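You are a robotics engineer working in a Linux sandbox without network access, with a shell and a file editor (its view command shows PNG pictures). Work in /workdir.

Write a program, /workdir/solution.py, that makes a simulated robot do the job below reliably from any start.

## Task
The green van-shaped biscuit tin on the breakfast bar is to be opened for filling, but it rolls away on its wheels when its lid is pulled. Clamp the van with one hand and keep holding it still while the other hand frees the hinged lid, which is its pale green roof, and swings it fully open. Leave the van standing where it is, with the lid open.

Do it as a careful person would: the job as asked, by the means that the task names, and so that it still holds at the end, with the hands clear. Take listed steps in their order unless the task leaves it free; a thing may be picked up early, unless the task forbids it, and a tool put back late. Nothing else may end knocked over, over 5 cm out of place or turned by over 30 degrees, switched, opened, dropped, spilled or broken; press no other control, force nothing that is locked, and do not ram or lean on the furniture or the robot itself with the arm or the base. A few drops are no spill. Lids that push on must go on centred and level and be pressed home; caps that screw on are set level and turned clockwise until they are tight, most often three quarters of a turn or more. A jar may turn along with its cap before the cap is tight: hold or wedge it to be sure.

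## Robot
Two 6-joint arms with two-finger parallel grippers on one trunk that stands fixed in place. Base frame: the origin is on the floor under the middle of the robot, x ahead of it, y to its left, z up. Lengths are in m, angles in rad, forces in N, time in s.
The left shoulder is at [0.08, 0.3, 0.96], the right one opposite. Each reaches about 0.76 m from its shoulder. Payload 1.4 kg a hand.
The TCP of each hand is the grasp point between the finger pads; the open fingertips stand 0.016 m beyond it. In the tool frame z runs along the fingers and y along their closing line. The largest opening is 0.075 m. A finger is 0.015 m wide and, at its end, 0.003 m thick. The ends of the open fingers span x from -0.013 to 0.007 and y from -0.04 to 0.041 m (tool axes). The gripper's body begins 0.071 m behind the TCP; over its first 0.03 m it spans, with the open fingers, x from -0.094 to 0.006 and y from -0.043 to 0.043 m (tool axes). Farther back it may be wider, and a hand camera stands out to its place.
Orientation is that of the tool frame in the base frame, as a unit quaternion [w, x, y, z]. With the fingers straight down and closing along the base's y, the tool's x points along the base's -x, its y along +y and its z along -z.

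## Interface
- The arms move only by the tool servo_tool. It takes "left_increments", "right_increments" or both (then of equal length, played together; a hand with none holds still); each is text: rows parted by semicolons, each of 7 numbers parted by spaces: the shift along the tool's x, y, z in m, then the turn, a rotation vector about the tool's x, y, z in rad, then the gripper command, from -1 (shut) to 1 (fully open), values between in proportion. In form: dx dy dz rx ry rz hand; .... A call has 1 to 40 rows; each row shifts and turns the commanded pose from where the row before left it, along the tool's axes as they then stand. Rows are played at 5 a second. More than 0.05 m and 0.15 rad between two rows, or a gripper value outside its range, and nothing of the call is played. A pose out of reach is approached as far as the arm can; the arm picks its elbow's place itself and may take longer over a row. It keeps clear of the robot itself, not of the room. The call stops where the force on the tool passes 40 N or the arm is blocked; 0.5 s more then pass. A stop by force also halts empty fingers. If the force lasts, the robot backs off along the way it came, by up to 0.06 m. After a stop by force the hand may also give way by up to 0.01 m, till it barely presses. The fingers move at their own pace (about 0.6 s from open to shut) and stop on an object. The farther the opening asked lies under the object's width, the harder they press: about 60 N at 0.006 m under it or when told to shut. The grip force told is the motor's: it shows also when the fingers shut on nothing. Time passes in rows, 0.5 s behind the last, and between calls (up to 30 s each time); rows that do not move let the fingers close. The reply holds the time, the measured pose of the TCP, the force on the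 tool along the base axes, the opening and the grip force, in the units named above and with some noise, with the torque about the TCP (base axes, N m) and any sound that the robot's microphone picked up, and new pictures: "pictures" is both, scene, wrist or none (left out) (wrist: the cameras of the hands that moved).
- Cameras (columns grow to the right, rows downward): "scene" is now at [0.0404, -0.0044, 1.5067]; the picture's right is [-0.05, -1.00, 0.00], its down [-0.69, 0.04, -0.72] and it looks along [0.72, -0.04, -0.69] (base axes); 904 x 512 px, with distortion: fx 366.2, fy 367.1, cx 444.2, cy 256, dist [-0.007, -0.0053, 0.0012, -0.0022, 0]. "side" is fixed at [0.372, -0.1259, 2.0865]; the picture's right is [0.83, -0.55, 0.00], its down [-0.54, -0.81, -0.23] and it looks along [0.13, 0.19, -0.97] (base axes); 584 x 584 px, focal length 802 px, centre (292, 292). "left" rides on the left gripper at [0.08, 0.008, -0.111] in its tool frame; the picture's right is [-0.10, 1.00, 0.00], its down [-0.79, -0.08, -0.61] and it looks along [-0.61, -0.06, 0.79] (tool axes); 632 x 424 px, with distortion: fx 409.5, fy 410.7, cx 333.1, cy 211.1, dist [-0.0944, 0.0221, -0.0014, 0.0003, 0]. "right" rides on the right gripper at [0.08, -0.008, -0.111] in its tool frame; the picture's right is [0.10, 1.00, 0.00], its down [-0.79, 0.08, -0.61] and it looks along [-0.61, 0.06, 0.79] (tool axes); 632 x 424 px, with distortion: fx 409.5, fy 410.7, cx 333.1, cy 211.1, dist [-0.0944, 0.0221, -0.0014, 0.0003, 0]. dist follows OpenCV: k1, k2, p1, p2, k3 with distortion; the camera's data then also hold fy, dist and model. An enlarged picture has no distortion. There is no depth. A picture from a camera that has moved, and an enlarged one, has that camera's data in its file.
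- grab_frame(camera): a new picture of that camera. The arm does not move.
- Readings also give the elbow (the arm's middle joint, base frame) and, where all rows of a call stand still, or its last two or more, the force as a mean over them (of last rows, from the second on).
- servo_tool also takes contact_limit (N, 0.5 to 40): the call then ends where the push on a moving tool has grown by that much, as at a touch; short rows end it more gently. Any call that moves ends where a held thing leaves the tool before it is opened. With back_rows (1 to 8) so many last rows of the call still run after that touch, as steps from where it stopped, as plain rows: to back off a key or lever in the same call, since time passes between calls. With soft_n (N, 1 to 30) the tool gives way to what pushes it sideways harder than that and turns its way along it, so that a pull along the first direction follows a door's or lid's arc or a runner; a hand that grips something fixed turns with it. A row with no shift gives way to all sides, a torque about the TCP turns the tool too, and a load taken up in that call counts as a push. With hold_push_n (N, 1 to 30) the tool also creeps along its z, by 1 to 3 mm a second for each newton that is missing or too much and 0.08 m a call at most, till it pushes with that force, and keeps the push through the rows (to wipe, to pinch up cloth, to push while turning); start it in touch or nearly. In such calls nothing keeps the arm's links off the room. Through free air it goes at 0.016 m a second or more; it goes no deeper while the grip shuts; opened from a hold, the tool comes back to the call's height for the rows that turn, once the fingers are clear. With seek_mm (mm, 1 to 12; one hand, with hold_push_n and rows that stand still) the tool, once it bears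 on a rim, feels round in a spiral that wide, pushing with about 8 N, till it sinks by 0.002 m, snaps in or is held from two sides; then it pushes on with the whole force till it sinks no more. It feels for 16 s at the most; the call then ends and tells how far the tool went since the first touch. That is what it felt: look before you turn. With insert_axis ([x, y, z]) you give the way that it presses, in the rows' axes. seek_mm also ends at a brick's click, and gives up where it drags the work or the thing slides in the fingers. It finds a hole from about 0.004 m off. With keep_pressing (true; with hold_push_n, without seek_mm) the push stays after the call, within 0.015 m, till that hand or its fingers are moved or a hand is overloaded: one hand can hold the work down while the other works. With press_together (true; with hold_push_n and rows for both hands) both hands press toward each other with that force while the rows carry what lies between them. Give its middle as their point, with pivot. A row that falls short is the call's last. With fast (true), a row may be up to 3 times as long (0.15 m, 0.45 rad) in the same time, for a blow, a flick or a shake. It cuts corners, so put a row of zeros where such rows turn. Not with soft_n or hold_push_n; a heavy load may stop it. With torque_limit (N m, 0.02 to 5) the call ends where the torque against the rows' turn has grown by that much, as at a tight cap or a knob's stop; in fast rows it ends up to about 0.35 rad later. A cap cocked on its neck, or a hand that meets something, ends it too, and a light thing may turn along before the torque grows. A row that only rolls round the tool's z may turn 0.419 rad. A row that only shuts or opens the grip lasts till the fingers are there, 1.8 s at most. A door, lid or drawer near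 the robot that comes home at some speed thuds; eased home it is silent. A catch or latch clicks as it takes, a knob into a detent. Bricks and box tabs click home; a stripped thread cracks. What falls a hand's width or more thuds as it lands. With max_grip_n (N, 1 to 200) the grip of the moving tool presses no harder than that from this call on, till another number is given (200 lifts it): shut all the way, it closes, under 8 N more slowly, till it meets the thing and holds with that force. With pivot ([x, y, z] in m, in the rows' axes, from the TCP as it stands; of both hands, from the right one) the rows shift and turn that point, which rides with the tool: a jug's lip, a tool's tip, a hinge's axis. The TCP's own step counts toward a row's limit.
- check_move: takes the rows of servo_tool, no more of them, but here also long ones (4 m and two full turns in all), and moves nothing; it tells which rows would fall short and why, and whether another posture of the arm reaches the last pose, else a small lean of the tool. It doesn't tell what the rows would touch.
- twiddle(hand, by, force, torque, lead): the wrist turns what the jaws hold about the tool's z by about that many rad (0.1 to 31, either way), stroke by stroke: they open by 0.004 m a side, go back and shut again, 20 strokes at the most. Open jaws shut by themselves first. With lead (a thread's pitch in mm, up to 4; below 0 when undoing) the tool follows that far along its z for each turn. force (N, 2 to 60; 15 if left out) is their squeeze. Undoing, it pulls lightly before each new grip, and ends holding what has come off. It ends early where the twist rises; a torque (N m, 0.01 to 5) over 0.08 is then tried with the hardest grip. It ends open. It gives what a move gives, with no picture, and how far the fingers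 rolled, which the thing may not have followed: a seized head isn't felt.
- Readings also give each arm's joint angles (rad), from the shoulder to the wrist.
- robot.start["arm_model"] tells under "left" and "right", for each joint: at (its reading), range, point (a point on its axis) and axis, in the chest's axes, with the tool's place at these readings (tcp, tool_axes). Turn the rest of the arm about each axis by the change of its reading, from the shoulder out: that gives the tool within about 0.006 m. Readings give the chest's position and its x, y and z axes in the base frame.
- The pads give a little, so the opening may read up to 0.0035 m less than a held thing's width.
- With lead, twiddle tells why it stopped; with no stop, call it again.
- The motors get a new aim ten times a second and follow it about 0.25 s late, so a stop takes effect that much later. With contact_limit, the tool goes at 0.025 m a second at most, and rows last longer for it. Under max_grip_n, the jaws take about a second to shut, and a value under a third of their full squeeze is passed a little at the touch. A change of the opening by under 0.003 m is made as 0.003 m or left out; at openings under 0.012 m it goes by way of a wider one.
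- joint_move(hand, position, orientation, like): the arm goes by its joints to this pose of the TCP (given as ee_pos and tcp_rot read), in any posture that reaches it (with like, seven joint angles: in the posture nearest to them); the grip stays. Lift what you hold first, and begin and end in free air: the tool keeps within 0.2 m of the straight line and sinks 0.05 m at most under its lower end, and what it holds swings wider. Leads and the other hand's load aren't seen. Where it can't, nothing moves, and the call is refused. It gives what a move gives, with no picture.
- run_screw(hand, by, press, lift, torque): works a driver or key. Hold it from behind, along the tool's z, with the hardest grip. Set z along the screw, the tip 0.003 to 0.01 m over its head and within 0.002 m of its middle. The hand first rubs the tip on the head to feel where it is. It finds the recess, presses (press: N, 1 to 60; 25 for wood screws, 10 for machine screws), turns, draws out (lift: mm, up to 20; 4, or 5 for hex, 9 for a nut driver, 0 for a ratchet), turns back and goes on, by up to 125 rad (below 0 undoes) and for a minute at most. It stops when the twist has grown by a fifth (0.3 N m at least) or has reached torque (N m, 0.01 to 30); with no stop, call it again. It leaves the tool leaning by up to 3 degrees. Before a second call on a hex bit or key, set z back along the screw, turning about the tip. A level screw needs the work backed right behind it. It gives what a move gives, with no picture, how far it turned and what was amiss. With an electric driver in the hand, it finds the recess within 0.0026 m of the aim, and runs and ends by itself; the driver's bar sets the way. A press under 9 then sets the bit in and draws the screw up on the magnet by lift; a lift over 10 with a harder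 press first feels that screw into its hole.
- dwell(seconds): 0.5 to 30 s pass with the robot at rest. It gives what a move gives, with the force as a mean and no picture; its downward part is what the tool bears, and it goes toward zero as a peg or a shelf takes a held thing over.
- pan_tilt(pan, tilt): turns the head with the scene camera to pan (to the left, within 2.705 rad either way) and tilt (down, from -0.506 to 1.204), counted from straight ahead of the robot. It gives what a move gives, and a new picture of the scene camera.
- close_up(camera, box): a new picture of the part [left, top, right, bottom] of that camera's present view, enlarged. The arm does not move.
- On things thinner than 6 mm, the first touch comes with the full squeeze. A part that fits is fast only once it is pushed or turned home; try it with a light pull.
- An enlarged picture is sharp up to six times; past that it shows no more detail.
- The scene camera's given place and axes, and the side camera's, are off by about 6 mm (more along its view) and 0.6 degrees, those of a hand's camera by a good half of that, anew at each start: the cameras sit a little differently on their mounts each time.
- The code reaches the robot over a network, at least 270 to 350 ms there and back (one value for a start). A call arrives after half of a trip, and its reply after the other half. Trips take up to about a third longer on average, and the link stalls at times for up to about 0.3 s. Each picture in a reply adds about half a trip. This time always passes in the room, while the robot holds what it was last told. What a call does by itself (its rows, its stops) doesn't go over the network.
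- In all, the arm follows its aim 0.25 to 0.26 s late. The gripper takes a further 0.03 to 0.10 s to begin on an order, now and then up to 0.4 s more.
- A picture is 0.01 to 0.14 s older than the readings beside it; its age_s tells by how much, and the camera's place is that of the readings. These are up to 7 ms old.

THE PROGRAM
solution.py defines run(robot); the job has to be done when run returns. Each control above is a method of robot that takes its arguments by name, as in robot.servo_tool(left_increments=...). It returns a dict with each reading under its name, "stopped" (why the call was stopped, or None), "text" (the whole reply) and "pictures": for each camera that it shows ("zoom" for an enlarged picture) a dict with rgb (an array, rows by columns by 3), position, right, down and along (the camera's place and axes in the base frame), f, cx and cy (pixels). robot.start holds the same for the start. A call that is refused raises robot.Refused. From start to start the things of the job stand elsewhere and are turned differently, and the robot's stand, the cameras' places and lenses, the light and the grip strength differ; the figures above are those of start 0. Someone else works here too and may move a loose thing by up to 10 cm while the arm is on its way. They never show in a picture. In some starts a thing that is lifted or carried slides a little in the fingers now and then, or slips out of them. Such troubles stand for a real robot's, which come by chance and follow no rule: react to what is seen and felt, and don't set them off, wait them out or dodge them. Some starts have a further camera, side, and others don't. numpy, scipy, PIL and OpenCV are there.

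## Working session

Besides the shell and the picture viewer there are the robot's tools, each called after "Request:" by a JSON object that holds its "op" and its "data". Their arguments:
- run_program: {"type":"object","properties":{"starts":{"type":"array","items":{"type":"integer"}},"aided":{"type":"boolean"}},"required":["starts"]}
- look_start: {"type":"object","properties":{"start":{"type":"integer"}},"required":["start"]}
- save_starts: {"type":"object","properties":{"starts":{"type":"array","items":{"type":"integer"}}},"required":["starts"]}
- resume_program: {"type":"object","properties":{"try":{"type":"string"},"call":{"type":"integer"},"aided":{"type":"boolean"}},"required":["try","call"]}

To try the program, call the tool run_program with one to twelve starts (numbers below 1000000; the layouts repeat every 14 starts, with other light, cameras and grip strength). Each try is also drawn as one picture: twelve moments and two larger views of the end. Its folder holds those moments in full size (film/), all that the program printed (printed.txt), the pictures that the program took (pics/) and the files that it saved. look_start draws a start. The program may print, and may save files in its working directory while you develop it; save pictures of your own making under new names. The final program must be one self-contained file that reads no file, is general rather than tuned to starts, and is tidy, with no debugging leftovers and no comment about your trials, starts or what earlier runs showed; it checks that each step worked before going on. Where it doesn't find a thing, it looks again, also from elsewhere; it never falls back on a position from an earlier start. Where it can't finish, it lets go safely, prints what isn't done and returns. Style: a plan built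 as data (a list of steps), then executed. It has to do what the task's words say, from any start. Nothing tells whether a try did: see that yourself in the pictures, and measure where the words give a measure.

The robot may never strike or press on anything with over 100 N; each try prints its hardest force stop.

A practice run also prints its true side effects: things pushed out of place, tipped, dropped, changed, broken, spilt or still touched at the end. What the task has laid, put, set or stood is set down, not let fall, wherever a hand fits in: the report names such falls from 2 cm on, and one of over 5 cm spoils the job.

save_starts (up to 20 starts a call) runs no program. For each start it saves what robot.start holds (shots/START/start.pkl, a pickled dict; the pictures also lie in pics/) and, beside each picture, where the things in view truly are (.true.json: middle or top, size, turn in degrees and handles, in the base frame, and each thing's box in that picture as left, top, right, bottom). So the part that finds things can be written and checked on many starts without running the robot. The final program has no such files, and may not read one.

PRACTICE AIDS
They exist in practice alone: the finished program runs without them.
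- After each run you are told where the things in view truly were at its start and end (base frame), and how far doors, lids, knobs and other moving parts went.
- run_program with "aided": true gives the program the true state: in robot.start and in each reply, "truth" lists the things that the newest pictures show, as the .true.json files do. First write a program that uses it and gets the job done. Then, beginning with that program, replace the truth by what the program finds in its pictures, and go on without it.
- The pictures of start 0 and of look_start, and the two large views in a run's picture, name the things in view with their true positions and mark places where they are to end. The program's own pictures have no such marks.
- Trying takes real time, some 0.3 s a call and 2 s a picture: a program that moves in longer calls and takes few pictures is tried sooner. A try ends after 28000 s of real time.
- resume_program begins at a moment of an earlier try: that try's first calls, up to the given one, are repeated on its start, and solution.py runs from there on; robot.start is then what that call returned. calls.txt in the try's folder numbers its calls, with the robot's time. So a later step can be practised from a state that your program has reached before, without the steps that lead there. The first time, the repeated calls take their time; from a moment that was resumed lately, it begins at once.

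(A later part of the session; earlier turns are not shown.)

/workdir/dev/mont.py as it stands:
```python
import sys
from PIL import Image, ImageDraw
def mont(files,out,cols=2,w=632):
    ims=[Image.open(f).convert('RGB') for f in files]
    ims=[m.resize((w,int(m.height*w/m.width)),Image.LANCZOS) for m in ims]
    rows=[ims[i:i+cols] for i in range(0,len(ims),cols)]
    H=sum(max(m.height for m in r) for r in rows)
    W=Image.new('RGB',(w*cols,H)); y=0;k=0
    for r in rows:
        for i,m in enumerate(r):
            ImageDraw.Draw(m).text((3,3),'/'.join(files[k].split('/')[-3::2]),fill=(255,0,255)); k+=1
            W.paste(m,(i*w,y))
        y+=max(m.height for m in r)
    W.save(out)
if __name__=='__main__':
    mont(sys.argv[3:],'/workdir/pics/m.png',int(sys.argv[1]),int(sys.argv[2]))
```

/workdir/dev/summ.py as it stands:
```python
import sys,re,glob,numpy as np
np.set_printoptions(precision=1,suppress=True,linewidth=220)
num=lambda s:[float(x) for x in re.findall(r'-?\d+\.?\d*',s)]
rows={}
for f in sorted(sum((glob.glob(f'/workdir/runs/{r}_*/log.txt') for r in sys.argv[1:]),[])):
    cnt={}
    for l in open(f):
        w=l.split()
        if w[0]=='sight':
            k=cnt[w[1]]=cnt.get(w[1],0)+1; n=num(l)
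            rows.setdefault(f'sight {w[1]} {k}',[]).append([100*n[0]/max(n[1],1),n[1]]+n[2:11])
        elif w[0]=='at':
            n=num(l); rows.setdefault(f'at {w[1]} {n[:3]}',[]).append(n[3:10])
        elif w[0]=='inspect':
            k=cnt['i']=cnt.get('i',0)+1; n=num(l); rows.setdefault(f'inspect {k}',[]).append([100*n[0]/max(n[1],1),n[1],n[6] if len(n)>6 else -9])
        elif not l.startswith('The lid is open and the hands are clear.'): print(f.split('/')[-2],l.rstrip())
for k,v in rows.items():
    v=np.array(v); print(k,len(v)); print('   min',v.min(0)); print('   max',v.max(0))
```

```bash
cd /workdir/runs; cat 019_start2/log.txt; python3 ../dev/summ.py 019 | grep -A2 -E "^(at|sight left [12] )"; cd ../dev; python3 mont.py 2 900 $(ls ../runs/019_start2/pics/*zoom.png | sed -n '3,6p')
```

```text
  inspect scene True 176 191 (array([575.9, -45. , 910.4]), 75.0) lid 0.0 [0.571, -0.044]75.0 lid -0.0 t None
  inspect scene True 176 191 (array([575.9, -45. , 910.3]), 75.0) lid 0.0 [0.571, -0.044]75.0 lid -0.0 t None
  sight right 273 322 at [-160.5   58.3  138.3] corr [ -6.9  -4.1 -13.7] [3.1 0.3 1.1] [0.571, -0.044]75.0 lid -0.0
  sight right 153 167 at [-140.4    1.2   90.4] corr [ 0.5 -1.4 -0.6] [-0.2 -0.2  0.4] [0.571, -0.044]75.0 lid -0.0
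  sight right 135 152 at [-81.7  -2.   84.1] corr [-1.4 -1.7 -0.8] [-0.1  0.1 -0.3] [0.571, -0.044]75.0 lid -0.0
  at right (-80, 0, 80) miss [ 0.  -0.3  0.3] lead [ 1.4 -0.7 -5.3] pitch 30.1
  inspect scene True 173 191 (array([575.7, -44.6, 910.3]), 74.7) lid 0.0 [0.57, -0.044]75.0 lid -0.0 t None
  sight left 171 174 at [ 81.  116.2 147.2] corr [  9.5  -8.9 -23.1] [ 2.9 -1.5  0.9] [0.57, -0.044]75.0 lid -0.0
  sight left 75 77 at [-39.8  91.4  97.1] corr [ 0.8  1.5 -2.8] [-1.3 -0.  -0.8] [0.57, -0.044]75.0 lid -0.0
  sight left 72 75 at [-44.9  60.9  83.6] corr [-2.4  0.4  1.2] [ 0.1  0.1 -0.1] [0.57, -0.044]75.0 lid -0.0
  at left (-42, 60, 81) miss [-0.5 -0.1  1.3] lead [ 0.2 -1.2 -6.5] pitch -0.0
  sight left 75 77 at [-41.8  33.9  81.3] corr [-0.7 -0.8  0. ] [ 0.6 -0.1  0.4] [0.57, -0.044]75.0 lid -0.0
  sight left 76 78 at [-37.9  32.4  76.6] corr [-0.9 -0.4 -1.1] [ 0.2 -0.2 -0.2] [0.57, -0.044]75.0 lid -0.0
  at left (-36.5, 33, 81) miss [-1.4 -0.6 -4.4] lead [3.6 1.2 4.1] pitch 0.6
  inspect scene True 148 191 (array([575.4, -44.4, 910.8]), 74.6) lid 7.0 [0.57, -0.043]75.0 lid 7.1 t None
  at left (-37, 32, 108) miss [ 0.7  0.8 -3.2] lead [3.5 0.4 8.5] pitch 0.4
  inspect scene True 175 195 (array([574.4, -44.2, 911.8]), 74.5) lid 110.5 [0.57, -0.043]75.0 lid 110.0 t None
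  inspect scene True 198 216 (array([574.3, -44.3, 911.9]), 74.5) lid 110.5 [0.57, -0.043]75.0 lid 110.0 t None
The lid is open and the hands are clear.
at right [-80.0, 0.0, 64.0] 11
   min [-1.  -1.7 -0.9  0.3 -1.  -6.3 26.4]
   max [ 0.6  0.6  1.7  1.7  1.5  9.7 30.4]
--
sight left 1 11
   min [ 97.4 174.   56.2 109.1 147.2 -14.1 -16.6 -23.1  -2.7  -3.6  -2. ]
   max [100.  235.   81.  136.1 181.5  10.   10.   13.7   3.1   2.4   3.3]
sight left 2 11
   min [ 94.9  76.  -40.1  88.   92.6  -0.   -3.1  -4.3  -1.4  -0.7  -1.2]
   max [100.   85.  -34.5  92.5  99.3   2.9   1.5   0.9   0.4   0.5  -0.2]
--
at left [-42.0, 60.0, 81.0] 19
   min [-1.5 -0.9 -3.  -0.9 -2.7 -6.5 -0.6]
   max [ 0.6  1.4  1.7  2.3 -0.1  8.1  0.4]
--
at left [-36.5, 33.0, 81.0] 19
   min [-1.9 -2.2 -6.3 -0.4 -2.2 -5.5 -0.7]
   max [-0.9  0.5  1.8  3.6  2.   6.4  1.7]
--
at left [-37.0, 32.0, 108.0] 11
   min [-1.6 -1.3 -3.2  0.2 -2.   6.3 -0.2]
   max [ 0.7  1.   0.8  3.5  0.8 10.5  0.4]
--
at right [-80.0, 0.0, 80.0] 1
   min [ 0.  -0.3  0.3  1.4 -0.7 -5.3 30.1]
   max [ 0.  -0.3  0.3  1.4 -0.7 -5.3 30.1]
```

View /workdir/pics/m.png

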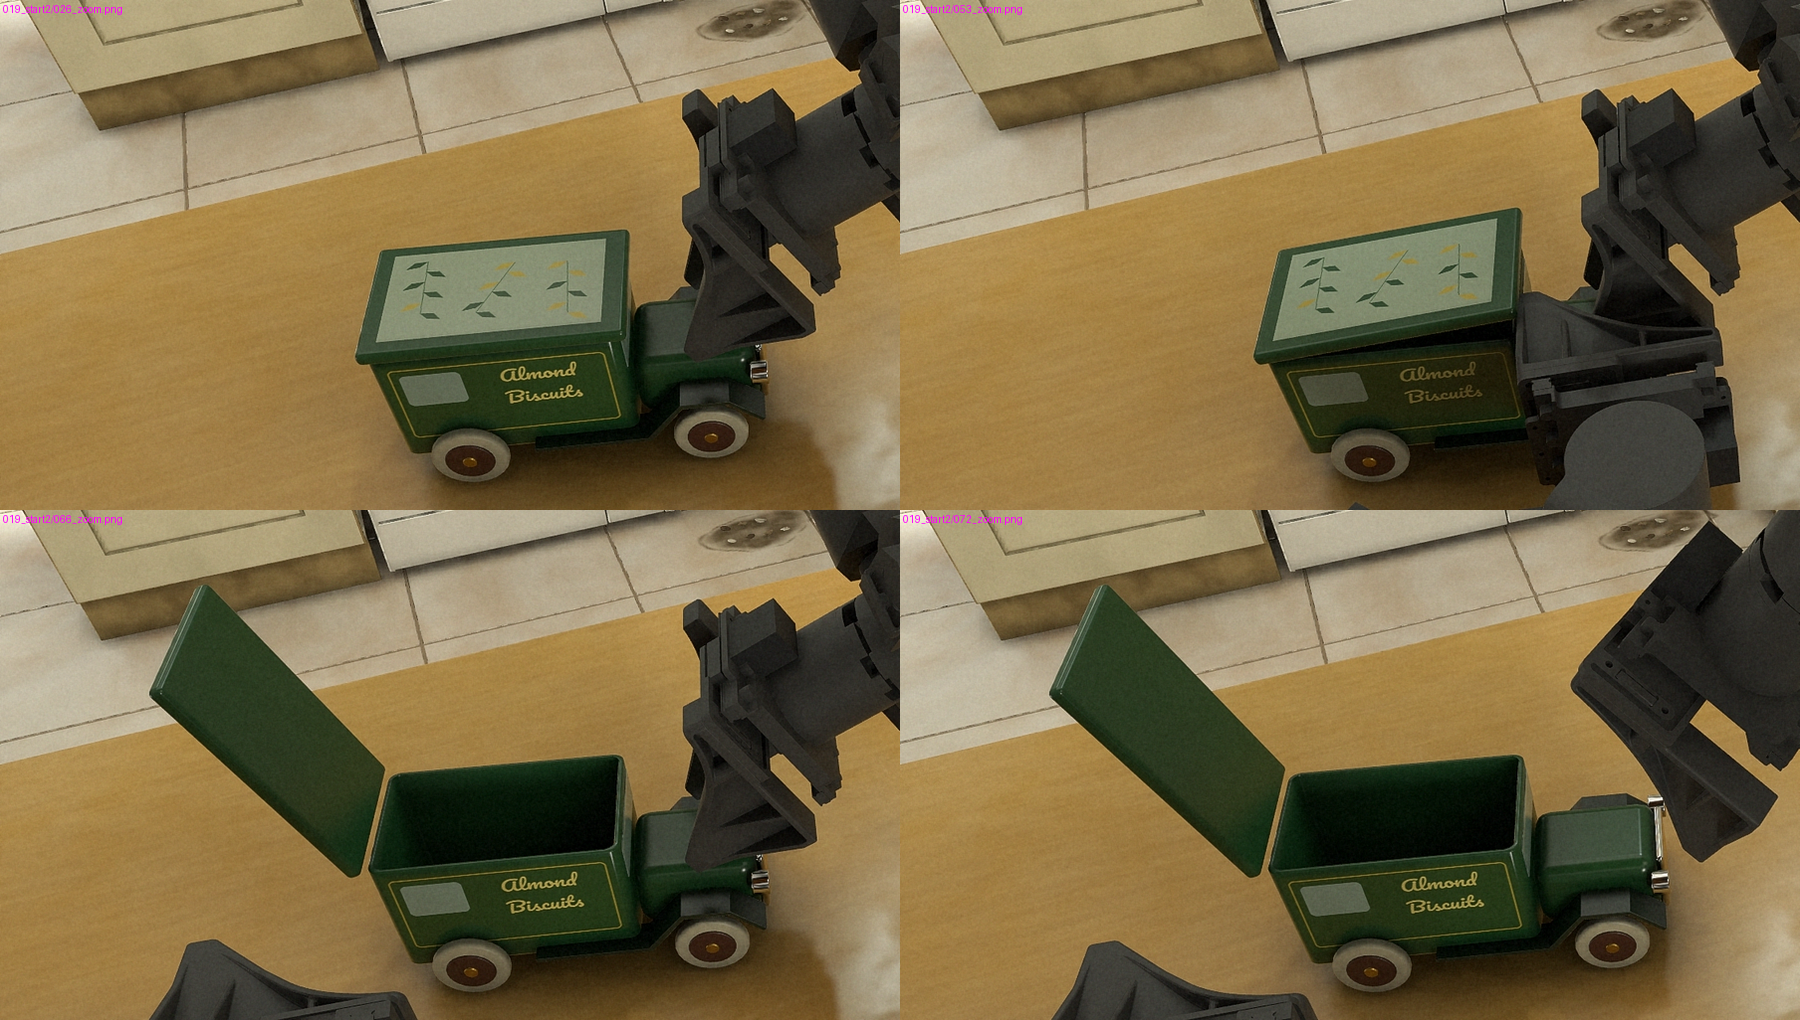

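```bash
cd /workdir/dev && cat mk.sh && wc -l vision.py motion.py job.py && cat vision.py
```

```text
#!/bin/bash
cd /workdir/dev; cat vision.py motion.py job.py > lib.py; cat lib.py "$@" > ../solution.py
  423 vision.py
  177 motion.py
  328 job.py
  928 total
"""Opens the van-shaped biscuit tin.

One hand clamps the van's bonnet from the front. The other slips its shut fingers between the
bonnet and the lid's front lip, spreads them to free the lid, and leads the lid round its hinge
to the stop. The head camera finds the van and measures the lid's angle; each hand is placed
by its own camera, since the arms' readings are off by more than the job allows.
"""
from collections import namedtuple
from functools import partial
from itertools import product

import cv2
import numpy as np
from scipy.spatial.transform import Rotation

MM = 1e-3
EX, EY, EZ = np.eye(3)


# ---------------------------------------------------------------- geometry

def unit(v):
    v = np.asarray(v, float)
    return v / np.maximum(np.linalg.norm(v, axis=-1, keepdims=True), 1e-12)


def rot(vector):
    return Rotation.from_rotvec(vector).as_matrix()


def rotvec(matrix):
    return Rotation.from_matrix(matrix).as_rotvec()


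def pose(turn, place):
    out = np.eye(4)
    out[:3, :3], out[:3, 3] = turn, place
    return out


def axes(z, x):
    """The rotation with this z axis and its x axis as near to x as it can be."""
    z = unit(z)
    x = unit(np.asarray(x, float) - z * np.dot(x, z))
    return np.column_stack([x, np.cross(z, x), z])


def shifted(frame, by):
    return pose(frame[:3, :3], frame[:3, 3] + by)


def nudged(frame, step, about=None):
    """The frame, shifted by step[:3] and turned by step[3:] about a point (its own origin)."""
    about = frame[:3, 3] if about is None else about
    turn = rot(step[3:])
    return pose(turn @ frame[:3, :3], about + turn @ (frame[:3, 3] - about) + step[:3])


def gap(a, b, about=None):
    """The step that nudges frame a onto frame b."""
    about = a[:3, 3] if about is None else about
    turn = b[:3, :3] @ a[:3, :3].T
    return np.r_[b[:3, 3] - about - turn @ (a[:3, 3] - about), rotvec(turn)]


def apply(frame, points):
    return np.asarray(points) @ frame[:3, :3].T + frame[:3, 3]


# ---------------------------------------------------------------- shapes
# The van's frame: origin on the bar under its middle, x to its rear, z up.
# A mark is a point on a visible edge: place, direction, brighter side, and 1 for a thin line.

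LID = np.array([[-35.1, -42.1, 97.1], [103.1, 42.1, 105.1]]) * MM
BODY = np.array([[-29.3, -39.2, 18.0], [99.3, 39.2, 96.5]]) * MM
BONNET = np.array([[-102.0, -28.0, 20.0], [-25.0, 28.0, 65.0]]) * MM
RADIATOR = np.array([[-105.0, -21.6, 20.4], [-101.3, 21.6, 62.4]]) * MM
ROOF_PANEL = np.array([[-22.8, 33.3, 105.1], [92.8, 33.3, 105.1],
                       [92.8, -33.3, 105.1], [-22.8, -33.3, 105.1]]) * MM
WINDSCREEN = np.array([[-31.1, 32.2, 68.0], [-31.1, -32.2, 68.0],
                       [-31.1, -32.2, 90.5], [-31.1, 32.2, 90.5]]) * MM
HINGE = np.array([101.4, 0.0, 98.0]) * MM
VAN_MIDDLE = np.array([0.0, 0.0, 60.0]) * MM
FULLY_OPEN = np.radians(110)
VAN_ROOM = np.array(list(product((-120, 165), (-55, 55), (0, 235)))) * MM   # holds the van at any lid angle
GREEN_AREA = 0.019                                                          # of its outline from above, m2


def upright(middle, yaw):
    """The frame of a van that stands with its middle here."""
    return pose(rot(EZ * yaw), middle - VAN_MIDDLE)


def lid_frame(angle):
    """Takes points of the shut lid to where they are at this opening angle."""
    turn = rot(EY * angle)
    return pose(turn, HINGE - turn @ HINGE)


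def edge_marks(a, b, bright, count, line=0, trim=0.1):
    points = a + (b - a) * np.linspace(trim, 1 - trim, count)[:, None]
    return np.column_stack([points, np.tile(np.r_[unit(b - a), bright, line], (count, 1))])


def patch_marks(corners, counts, line=0, trim=0.1):
    """Marks round a pale rectangle, or along a rectangle drawn as a line."""
    ends = zip(corners, np.roll(corners, -1, axis=0), counts * 2)
    return np.vstack([edge_marks(a, b, unit(corners.mean(0) - (a + b) / 2), n, line, trim)
                      for a, b, n in ends])


def disc_marks(centre, radius, face, outward, count):
    angle = np.linspace(0, 2 * np.pi, count, endpoint=False)[:, None]
    spoke = np.cos(angle) * np.cross(face, EZ) + np.sin(angle) * EZ
    return np.column_stack([centre + radius * spoke, np.cross(face, spoke),
                            outward * spoke, np.zeros(count)])


def outline_marks(box, radius, counts, eye, outward=1):
    """Marks on the outline of a box with rounded edges, as seen from eye."""
    low, high = box[0] + radius, box[1] - radius
    marks = []
    for k in range(3):
        i, j = (k + 1) % 3, (k + 2) % 3
        for si, sj in ((-1, -1), (-1, 1), (1, -1), (1, 1)):
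            core = np.zeros((counts[k], 3))
            core[:, k] = np.linspace(low[k], high[k], counts[k] + 2)[1:-1]
            core[:, i] = high[i] if si > 0 else low[i]
            core[:, j] = high[j] if sj > 0 else low[j]
            along = np.tile(np.eye(3)[k], (counts[k], 1))
            out = unit(np.cross(along, eye - core))
            out *= np.sign(out[:, i] * si + out[:, j] * sj)[:, None]
            keep = (out[:, i] * si > 0) & (out[:, j] * sj > 0) & (np.abs(unit(eye - core)[:, k]) < 0.9)
            marks.append(np.column_stack([core + radius * out, along, outward * out, np.zeros(counts[k])])[keep])
    return np.vstack(marks)


def crosses(eye, points, box, grow=0.0):
    """Whether the lines from eye to the points pass through the box."""
    way = points - eye
    way = np.where(np.abs(way) < 1e-9, 1e-9, way)
    a, b = (box[0] - grow - eye) / way, (box[1] + grow - eye) / way
    return np.maximum(np.minimum(a, b).max(1), 0) < np.minimum(np.maximum(a, b).min(1), 1)


def facing(marks, face, eye):
    return marks[unit(eye - marks[:, :3]) @ face > 0.2]


def carried(frame, marks):
    turn = frame[:3, :3].T
    return np.column_stack([apply(frame, marks[:, :3]), marks[:, 3:6] @ turn, marks[:, 6:9] @ turn, marks[:, 9]])


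def prints():
    """The printed and plated patterns of the van's body, each with the way that it faces."""
    def flank(y, a, b, low, high):
        return np.array([[a, y, low], [b, y, low], [b, y, high], [a, y, high]]) * MM

    found = [(patch_marks(WINDSCREEN, (14, 8)), -EX)]
    for side in (1, -1):
        border = patch_marks(flank(39.8 * side, -21.4, 91.0, 35.0, 88.8), (36, 20), line=1, trim=0.06)
        border = border[np.hypot(border[:, 0] - 64 * MM, border[:, 2] - 21 * MM) > 24 * MM]
        window = patch_marks(flank(39.8 * side, 55.1, 86.7, 60.5, 84.4), (6, 5), trim=0.2)
        hubs = [disc_marks(np.array([x, 48.8 * side, 21.0]) * MM, 13.5 * MM, side * EY, 1, 20)
                for x in (-71.0, 63.9)]
        found += [(marks, side * EY) for marks in [border, window] + hubs]
        lamp = disc_marks(np.array([-106.4, 31.1 * side, 52.3]) * MM, 7 * MM, -EX, -1, 12)
        corner = np.array([-101.9, 48.5 * side, 30.7]) * MM
        wing = np.vstack([edge_marks(corner, corner + np.array([19.6, 0, 18.0]) * MM, side * EY, 8),
                          edge_marks(corner, corner - 14 * MM * side * EY, -EZ, 5)])
        found += [(lamp, -EX), (wing, unit(EZ - 2 * EX))]
    return found


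PRINTS = prints()
ROOF_MARKS = patch_marks(ROOF_PANEL, (20, 12))


def lid_marks(eye, angle):
    """The marks of the lid at this angle that show from eye."""
    frame = lid_frame(angle)
    inner_eye = apply(np.linalg.inv(frame), eye)
    outline = carried(frame, outline_marks(LID, 3.5 * MM, (24, 14, 3), inner_eye))
    before_body = crosses(eye, eye + 3 * (outline[:, :3] - eye), BODY, MM)
    return np.vstack([outline[~before_body], carried(frame, facing(ROOF_MARKS, EZ, inner_eye))])


def body_marks(eye, angle):
    """The marks of the body that show from eye, with the lid at this angle."""
    outline = outline_marks(BODY, 5.5 * MM, (12, 8, 12), eye)
    patterns = PRINTS + [(outline_marks(RADIATOR, 1.5 * MM, (0, 8, 8), eye, -1), -EX)]
    marks = np.vstack([outline[outline[:, 2] > 50 * MM]] + [facing(m, face, eye) for m, face in patterns])
    points, to_lid = marks[:, :3], np.linalg.inv(lid_frame(angle))
    hidden = (crosses(eye, points, BODY, -3 * MM) | crosses(eye, points, BONNET, -2 * MM)
              | crosses(apply(to_lid, eye), apply(to_lid, points), LID))
    return marks[~hidden]


def van_marks(eye, angle):
    return np.vstack([lid_marks(eye, angle), body_marks(eye, angle)])


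# One finger's outline in the tool frame, y counted outward from its pad.
FINGER_EDGES = np.array([[[12.1, 18.2, -54.2], [8.8, 5.6, -15.2]], [[8.8, 5.6, -15.2], [6.6, 2.5, 12.9]],
                         [[-5.1, 0, 15.9], [-17.6, 0, 1.9]], [[-17.6, 0, 1.9], [-41.2, 0, -35.3]]]) * MM
FINGER_HULL = np.array([[6.6, 0, 14], [6.6, 3, 14], [-5, 0, 16], [13, 0, -65],
                        [13, 24, -65], [12, 20, -52], [-60, 0, -65]]) * MM


def finger_points(points, side, width):
    return (points + EY * width / 2) * [1, side, 1]


def finger_marks(width):
    return np.vstack([edge_marks(*finger_points(edge, side, width), EY * side * outward, 12, trim=0.12)
                      for side in (-1, 1) for edge, outward in zip(FINGER_EDGES, (1, 1, -1, -1))])


# ---------------------------------------------------------------- pictures

WAYS = 16

# How far a fit looks: its prior's spread, the span across the picture (m), and the trials round a prior.
Search = namedtuple('Search', 'spread span rolls scales orbits')
ANYWHERE = Search([0.1] * 3 + [0.007, 0.007, 0.2], 0.04, [0], np.geomspace(0.72, 1.18, 9), [0])
FROM_HEAD = Search([0.02] * 3 + [0.005, 0.005, 0.1], 0.02, [-0.04, 0, 0.04], [0.96, 1, 1.04], [0])
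FIRST_SIGHT = Search([0.02] * 3 + [0.07] * 3, 0.06, [-0.1, -0.05, 0, 0.05, 0.1],
                     [0.9, 0.95, 1, 1.05, 1.1], [-0.06, 0, 0.06])
SECOND_SIGHT = Search([0.012] * 3 + [0.035] * 3, 0.035, [-0.05, 0, 0.05], [0.93, 0.965, 1, 1.035, 1.07],
                      [-0.035, 0, 0.035])
NEXT_SIGHT = Search([0.008] * 3 + [0.025] * 3, 0.02, [-0.03, 0, 0.03], [0.94, 0.97, 1, 1.03, 1.06], [0])


class Fit(namedtuple('Fit', 'camera agreeing count')):
    """A camera in a shape's frame, the number of marks that lie on edges, and the number in view."""

    def holds(self, share):
        return self.agreeing >= max(30, share * self.count)


class Picture:
    """A picture without distortion, to which shapes are fitted by their edges."""

    def __init__(self, shot):
        self.lens = np.array([[shot['f'], 0, shot['cx']], [0, shot.get('fy', shot['f']), shot['cy']], [0, 0, 1.0]])
        self.rgb = np.ascontiguousarray(shot['rgb'], np.uint8)
        if shot.get('dist') is not None:
            self.rgb = cv2.undistort(self.rgb, self.lens, np.asarray(shot['dist'], float))
        self.camera = pose(axes(shot['along'], shot['right']), shot['position'])
        # Green paint and fingers are dark in red light; nearly all else is bright in it.
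        self.light = cv2.GaussianBlur(np.sqrt(self.rgb[:, :, 0].astype(np.float32) + 6), (0, 0), 0.8)
        self.size = np.array(self.light.shape[::-1])
        self.free = np.ones(self.light.shape, np.uint8)

    def pixels(self, camera, points):
        seen = (np.atleast_2d(points) - camera[:3, 3]) @ camera[:3, :3]
        return seen[:, :2] / np.maximum(seen[:, 2:], 0.005) * np.diag(self.lens)[:2] + self.lens[:2, 2]

    def rays(self, pixels):
        pixels = np.atleast_2d(pixels)
        return unit(np.column_stack([pixels, np.ones(len(pixels))]) @ np.linalg.inv(self.lens).T)

    def hide_fingers(self, mount, width):
        for side in (-1, 1):
            corners = self.pixels(mount, finger_points(FINGER_HULL, side, width))
            cv2.fillConvexPoly(self.free, cv2.convexHull(np.round(corners).astype(np.int32)), 0)
        self.free = cv2.erode(self.free, np.ones((9, 9), np.uint8))

    def lay(self, camera, marks):
        """Where marks fall, and the unit normals there, toward their brighter side."""
        at = self.pixels(camera, marks[:, :3])
        normal = unit(self.pixels(camera, marks[:, :3] + 1e-4 * marks[:, 3:6]) - at)[:, ::-1] * [-1, 1]
        bright = self.pixels(camera, marks[:, :3] + 1e-4 * marks[:, 6:9]) - at
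        return at, normal * np.where((bright * normal).sum(1) < 0, -1, 1)[:, None]

    def in_view(self, at):
        cell = np.clip(np.round(at), 0, self.size - 1).astype(int)
        return (at > 4).all(1) & (at < self.size - 5).all(1) & (self.free[cell[:, 1], cell[:, 0]] > 0)

    def edges_near(self, at, normal, is_line, reach, line_px):
        """For each mark, the distance along its normal to the best edge, and how clear that is."""
        steps = np.arange(-reach - 4, reach + 4.01, 0.5)
        profile = 0
        for aside in (-2, 0, 2):
            probe = (at + aside * normal[:, ::-1] * [-1, 1])[:, None] + steps[None, :, None] * normal[:, None]
            profile = profile + cv2.remap(self.light, probe.astype(np.float32), None, cv2.INTER_LINEAR,
                                          borderMode=cv2.BORDER_REPLICATE) / 3

        def moved(by):
            return profile[:, 8 + by:len(steps) - 8 + by]

        half = int(np.clip(2 * line_px + 3, 4, 8))
        ridge = 2 * moved(0) - moved(half) - moved(-half) - 0.5 * np.abs(moved(half) - moved(-half))
        answer = np.where(is_line[:, None], ridge, moved(3) - moved(-3))
        before, here, after = answer[:, :-2], answer[:, 1:-1], answer[:, 2:]
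        steps = steps[9:-9]
        peak = np.where((here > before) & (here >= after), here, 0)
        best = np.arange(len(at)), (np.minimum(peak, 2.5) * np.exp(-0.7 * (steps / reach) ** 2)).argmax(1)
        bend = np.minimum(before[best] - 2 * here[best] + after[best], -1e-6)
        distance = steps[best[1]] + 0.5 * np.clip(0.5 * (before[best] - after[best]) / bend, -1, 1)
        return distance, np.clip((peak[best] - 0.25) / 0.5, 0, 1)

    def px_per_mm(self, camera, point):
        return MM * self.lens[0, 0] / max(np.dot(point - camera[:3, 3], camera[:3, 2]), 0.03)

    def compare(self, camera, marks, reach):
        """The marks in view, where they fall, their normals, and what edges_near() finds there."""
        marks = marks[self.in_view(self.pixels(camera, marks[:, :3]))]
        if len(marks) < 10:
            return None
        at, normal = self.lay(camera, marks)
        line_px = self.px_per_mm(camera, marks[:, :3].mean(0))
        return (marks, at, normal) + self.edges_near(at, normal, marks[:, 9] > 0, reach, line_px)

    def refine(self, shape, camera, prior, spread, about, reaches):
        """Moves the camera, in the shape's frame, till the shape's marks lie on edges."""
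        stiffness = np.diag(np.asarray(spread, float) ** -2)
        for reach in reaches:
            found = self.compare(camera, shape(camera[:3, 3]), reach)
            if found is None:
                return Fit(camera, 0.0, 0)
            marks, at, normal, distance, clear = found
            slope = np.column_stack([((self.pixels(nudged(camera, 1e-5 * e, about), marks[:, :3]) - at)
                                      * normal).sum(1) / 1e-5 for e in np.eye(6)])
            step, pull = np.zeros(6), stiffness @ gap(camera, prior, about)
            for power in (1, 1, 1, 2, 2, 2):
                weight = clear / (1 + ((distance - slope @ step) / max(0.7, reach / 4)) ** 2) ** power
                step = np.linalg.solve(slope.T @ (slope * weight[:, None]) + stiffness,
                                       slope.T @ (weight * distance) + pull)
            camera = nudged(camera, step, about)
        near = max(1.0, 0.75 * self.px_per_mm(camera, marks[:, :3].mean(0)))
        return Fit(camera, clear[np.abs(distance - slope @ step) < near].sum(), len(marks))

    def edge_maps(self, cell, border):
        """For each of WAYS directions, a small picture of the edges that brighten that way."""
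        small = cv2.resize(self.light, None, fx=1 / cell, fy=1 / cell, interpolation=cv2.INTER_AREA)
        gx, gy = cv2.Sobel(small, cv2.CV_32F, 1, 0) / 4, cv2.Sobel(small, cv2.CV_32F, 0, 1) / 4
        free = cv2.resize(self.free, small.shape[::-1], interpolation=cv2.INTER_NEAREST)
        maps = []
        for angle in np.arange(WAYS) * 2 * np.pi / WAYS:
            c, s = np.cos(angle), np.sin(angle)
            edge = (np.clip(gx * c + gy * s - np.abs(gy * c - gx * s), 0, 1.2) * free).astype(np.float32)
            maps.append(np.pad(cv2.GaussianBlur(cv2.dilate(edge, np.ones((2, 2))), (0, 0), 0.8), border))
        return maps

    def guesses(self, shape, priors, search, cell):
        """Cameras near the priors for which the van falls roughly on edges, the best first."""
        n = int(np.ceil(search.span / MM * self.px_per_mm(priors[0], VAN_MIDDLE) / cell))
        maps, size, found = self.edge_maps(cell, 2 * n), 2 * n + 1, []
        for prior, roll, scale, across, upward in product(priors, search.rolls, search.scales,
                                                          search.orbits, search.orbits):
            away = prior[:3, 3] - VAN_MIDDLE
            turn = unit(away) * roll + prior[:3, :2] @ [across, upward]
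            trial = nudged(prior, np.r_[away * (scale - 1), turn], VAN_MIDDLE)
            marks = shape(trial[:3, 3])
            at, normal = self.lay(trial, marks)
            ways = np.round(np.arctan2(normal[:, 1], normal[:, 0]) * WAYS / (2 * np.pi)).astype(int)
            votes = np.zeros((size, size), np.float32)
            for (x, y), way, thin in zip(np.floor((at + 0.5) / cell).astype(int) + n, ways, marks[:, 9]):
                if 0 <= x <= maps[0].shape[1] - size and 0 <= y <= maps[0].shape[0] - size:
                    for k in ((way, way + WAYS // 2) if thin else (way,)):
                        votes += maps[k % WAYS][y:y + size, x:x + size] * (0.7 if thin else 1)
            row, column = np.unravel_index(votes.argmax(), votes.shape)
            middle = self.pixels(trial, VAN_MIDDLE)[0]
            old, new = self.rays([middle, middle + cell * np.array([column - n, row - n])])
            found.append((votes.max(), pose(trial[:3, :3] @ rot(np.cross(new, old)), trial[:3, 3]), prior))
        return [guess[1:] for guess in sorted(found, key=lambda guess: -guess[0])]

    def fit(self, shape, priors, search):
        """The camera in the van's frame that suits the picture best, searched round the priors."""
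        cell = int(np.clip(np.round(2 * self.px_per_mm(priors[0], VAN_MIDDLE)), 1, 4))
        reaches = [max(2, round(cell * k)) for k in (3.3, 2.3, 1.7, 1.3, 1, 1)]
        starts = [(priors[0], priors[0])] + self.guesses(shape, priors, search, cell)[:8]
        fits = [self.refine(shape, start, prior, search.spread, VAN_MIDDLE, reaches) for start, prior in starts]
        return max(fits, key=lambda fit: fit.agreeing - 0.5 * fit.count)

    def lid_angle(self, camera):
        """The lid's angle as this camera in the van's frame sees it, or None."""
        near = max(1.0, self.px_per_mm(camera, VAN_MIDDLE))
        scores = {}
        for angle in np.radians(np.arange(-1, 116, 0.5)):
            found = self.compare(camera, lid_marks(camera[:3, 3], angle), int(2 * near + 1))
            if found:
                distance, clear = found[3:]
                scores[angle] = (clear * np.exp(-0.5 * (distance / near) ** 2)).sum() - 0.25 * len(clear)
        angle = max(scores, key=scores.get, default=None)
        return angle if angle is not None and scores[angle] > 12 else None

    def green_places(self, height=None):
        """Where the middle of the van would be for each large patch of green paint.

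        Without the height of the bar, a patch's distance is judged from its size."""
        red, green, blue = cv2.split(cv2.GaussianBlur(self.rgb, (0, 0), 1).astype(np.float32))
        paint = ((green > 1.1 * red + 2) & (green > 1.05 * blue + 2)).astype(np.uint8)
        paint = cv2.morphologyEx(paint, cv2.MORPH_CLOSE, np.ones((7, 7), np.uint8))
        hulls = [cv2.convexHull(c) for c in cv2.findContours(paint, cv2.RETR_EXTERNAL, cv2.CHAIN_APPROX_SIMPLE)[0]]
        places = []
        for patch in sorted((cv2.moments(hull) for hull in hulls), key=lambda m: -m['m00']):
            if patch['m00'] < 150:
                break
            ray = self.rays([patch['m10'] / patch['m00'], patch['m01'] / patch['m00']])[0]
            way = self.camera[:3, :3] @ ray
            if height is None:
                distance = self.lens[0, 0] * np.sqrt(GREEN_AREA / (patch['m00'] * ray[2] ** 3))
            else:
                distance = (height + VAN_MIDDLE[2] - self.camera[2, 3]) / min(way[2], -1e-3)
            places.append(self.camera[:3, 3] + way * distance)
        return [place for place in places if np.linalg.norm(place[:2]) < 1.2][:4]

    def van(self, camera):
        """The van's frame, set upright, from this picture's camera in that frame."""
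        frame = self.camera @ np.linalg.inv(camera)
        return upright(apply(frame, VAN_MIDDLE), np.arctan2(frame[1, 0], frame[0, 0]))

    def spot(self, angle, height=None):
        """The van's frame, wherever it stands in the picture and however it is turned, or None."""
        for place in self.green_places(height):
            priors = [np.linalg.inv(upright(place, yaw)) @ self.camera for yaw in np.radians(np.arange(0, 360, 8))]
            fit = self.fit(partial(van_marks, angle=angle), priors, ANYWHERE)
            if fit.holds(0.5):
                return self.van(fit.camera)
        return None
```

```bash
cd /workdir/dev && cat motion.py
```

```text
# ---------------------------------------------------------------- arms

class Failed(Exception):
    """A step did not work."""


JOINTS = [0, 1, 3, 4, 5, 6]                     # the read angles that belong to real joints
OPEN = 0.075
MOST_LEAD = np.repeat([0.014, 0.04], 3)         # keeps the push light if a hand meets something


def read_pose(reply, hand):
    w, x, y, z = reply[hand + '_tcp_rot']
    return pose(Rotation.from_quat([x, y, z, w]).as_matrix(), reply[hand + '_ee_pos'])


def line(a, b, step=0.03, turn=0.1):
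    """Poses from a (left out) to b in even steps."""
    way = gap(a, b)
    count = int(max(1, np.ceil(np.linalg.norm(way[:3]) / step), np.ceil(np.linalg.norm(way[3:]) / turn)))
    return [nudged(a, way * k / count) for k in range(1, count + 1)]


class Arm:
    """One arm's kinematics, and what is known of how its hand lies off its readings."""

    def __init__(self, hand, start):
        model, chest = start['arm_model'][hand], pose(np.array(start['chest axes']).T, start['chest position'])
        self.hand = hand
        self.zero = np.array(model['at'])[JOINTS]
        self.limits = np.array(model['range'])[JOINTS]
        self.pivots = apply(chest, np.array(model['point'])[JOINTS])
        self.spins = unit(np.array(model['axis'])[JOINTS]) @ chest[:3, :3].T
        self.home = chest @ pose(axes(model['tool_axes'][2], model['tool_axes'][0]), model['tcp'])
        self.note(start)
        self.aim = self.read            # the commanded pose
        self.opening = OPEN             # the commanded opening
        self.lead = np.zeros(6)         # how far the aim has to lie past a goal
        self.bend = np.zeros(6)         # true joint angles less the read ones
        self.offset = np.zeros(3)       # what then remains of the hand's place
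        self.mount = None               # the hand's camera in the tool frame

    def note(self, reply):
        self.read = read_pose(reply, self.hand)
        self.angles = np.array(reply[self.hand + '_joint angles'])[JOINTS]
        self.width = reply[self.hand + '_width']
        self.squeeze = reply[self.hand + '_gripper_force']
        self.force = np.array(reply[self.hand + '_contact_force'])

    def links(self, angles):
        frames, frame = [], np.eye(4)
        for pivot, turn in zip(self.pivots, rot(self.spins * (angles - self.zero)[:, None])):
            frame = frame @ pose(turn, pivot - turn @ pivot)
            frames.append(frame)
        return frames

    def tool(self, angles):
        return self.links(angles)[-1] @ self.home

    def jacobian(self, angles):
        frames = self.links(angles)
        tool = frames[-1] @ self.home
        spins = np.array([f[:3, :3] @ s for f, s in zip(frames, self.spins)])
        pivots = np.array([apply(f, p) for f, p in zip(frames, self.pivots)])
        return tool, np.vstack([np.cross(spins, tool[:3, 3] - pivots).T, spins.T])

    def solve(self, goal):
        """Joint angles for a tool pose, and by how much they miss it."""
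        way = goal[:3, 3] - 0.15 * goal[:3, 2] - self.pivots[0]
        angles = np.array([np.arctan2(way[1], way[0]), 0.4, 1.5, 0.3, 1.57, 0.0])
        weights = np.repeat([1.0, 0.2], 3)
        low, high = self.limits[:, 0] + 0.004, self.limits[:, 1] - 0.004
        for _ in range(80):
            tool, slope = self.jacobian(angles)
            miss, slope = gap(tool, goal) * weights, slope * weights[:, None]
            if np.linalg.norm(miss) < 2e-5:
                break
            push = slope.T @ miss
            slope[:, ((angles <= low) & (push < 0)) | ((angles >= high) & (push > 0))] = 0
            step = np.linalg.solve(slope.T @ slope + 2e-4 * np.eye(6), slope.T @ miss)
            angles = np.clip(angles + step * min(1, 0.3 / max(np.abs(step).max(), 1e-9)), low, high)
        return angles, np.linalg.norm(miss)

    def reaches(self, goal):
        """Whether the hand can truly get to the goal, with some reach to spare."""
        want = self.as_read(goal)
        spare = 0.008 * unit(want[:3, 3] - 0.2 * want[:3, 2] - self.pivots[0])
        return all(self.solve(p)[1] < 5e-4 for p in (want, shifted(want, spare)))

    def true(self):
        """Where the hand truly is."""
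        slip = self.tool(self.angles + self.bend) @ np.linalg.inv(self.tool(self.angles))
        return shifted(slip @ self.read, self.offset)

    def as_read(self, goal):
        """What the readings say when the hand is truly at the goal."""
        goal = shifted(goal, -self.offset)
        angles, _ = self.solve(goal)
        return self.tool(angles - self.bend) @ np.linalg.inv(self.tool(angles)) @ goal

    def learn(self, seen):
        """Takes in that the hand is now truly at this pose; its turn is put down to the wrist."""
        for _ in range(4):
            slope = self.jacobian(self.angles + self.bend)[1][3:, 3:]
            miss = gap(self.true(), seen)[3:]
            self.bend[3:] += np.linalg.solve(slope.T @ slope + 1e-3 * np.eye(3), slope.T @ miss)
        self.offset = self.offset + gap(self.true(), seen)[:3]

    def find_mount(self, picture):
        """Finds how the camera sits on the hand, from where it shows the fingers."""
        given = np.linalg.inv(self.read) @ picture.camera
        fit = picture.refine(lambda eye: finger_marks(self.width), given, given,
                             [0.0035] * 3 + [0.005] * 3, given[:3, 3], (45, 30, 15, 8, 5, 3, 3))
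        self.mount = fit.camera if fit.holds(0.5) else given

    def sweep(self, goal):
        """Aims from the present one to the goal along a straight line of the joints."""
        first, last = self.solve(self.aim)[0], self.solve(goal)[0]
        shares = np.linspace(0, 1, 61)
        fine = [self.tool(first + (last - first) * share) for share in shares]
        steps = np.array([gap(a, b) for a, b in zip(fine, fine[1:])])
        cost = np.maximum(np.linalg.norm(steps[:, :3], axis=1) / 0.03, np.linalg.norm(steps[:, 3:], axis=1) / 0.1)
        spent = np.r_[0, np.cumsum(cost)]
        shares = np.interp(np.linspace(0, spent[-1], int(spent[-1]) + 2), spent, shares)
        return [self.tool(first + (last - first) * share) for share in shares]


class Rig:
    """The robot: plays paths and keeps the arms' state."""

    def __init__(self, robot):
        self.robot = robot
        self.arms = {hand: Arm(hand, robot.start) for hand in ('left', 'right')}

    def play(self, arm, path, openings=None):
        """Leads the arm's aim along the path, a row for each pose."""
        openings = np.broadcast_to(arm.opening if openings is None else openings, len(path))
        for first in range(0, len(path), 40):
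            rows, last = [], arm.aim
            for aim, opening in zip(path[first:first + 40], openings[first:first + 40]):
                step = np.linalg.inv(last) @ aim
                numbers = np.r_[step[:3, 3], rotvec(step[:3, :3]), 2 * opening / OPEN - 1]
                rows.append(' '.join('%.5f' % number for number in numbers))
                last = aim
            reply = self.robot.servo_tool(**{arm.hand + '_increments': ';'.join(rows)})
            for each in self.arms.values():
                each.note(reply)
            arm.aim, arm.opening = last, opening
            if reply['stopped']:
                arm.aim, arm.lead = arm.read, np.zeros(6)
                raise Failed('the %s hand was stopped: %s' % (arm.hand, reply['stopped']))

    def grip(self, arm, openings):
        self.play(arm, [arm.aim] * len(openings), openings)

    def relax(self, arm):
        """Brings the aim to where the hand is, so that it neither pushes nor pulls what it holds."""
        arm.lead = np.zeros(6)
        self.play(arm, line(arm.aim, arm.read, 0.003))

    def travel(self, arm, goal, opening):
        """A long move through free air."""
        arm.lead = np.zeros(6)
        self.play(arm, arm.sweep(arm.as_read(goal)), opening)

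    def move(self, arm, goal, step=0.02, within=None, opening=None):
        """A straight move; with a tolerance, the aim is then led on to make up for friction."""
        want = arm.as_read(goal)
        self.play(arm, line(arm.aim, nudged(want, arm.lead), step), opening)
        for _ in range(5 if within else 0):
            miss = gap(arm.read, want)
            if np.linalg.norm(miss[:3]) < within:
                break
            arm.lead = np.clip(arm.lead + 0.6 * miss, -MOST_LEAD, MOST_LEAD)
            self.play(arm, line(arm.aim, nudged(want, arm.lead), 0.0015))
```

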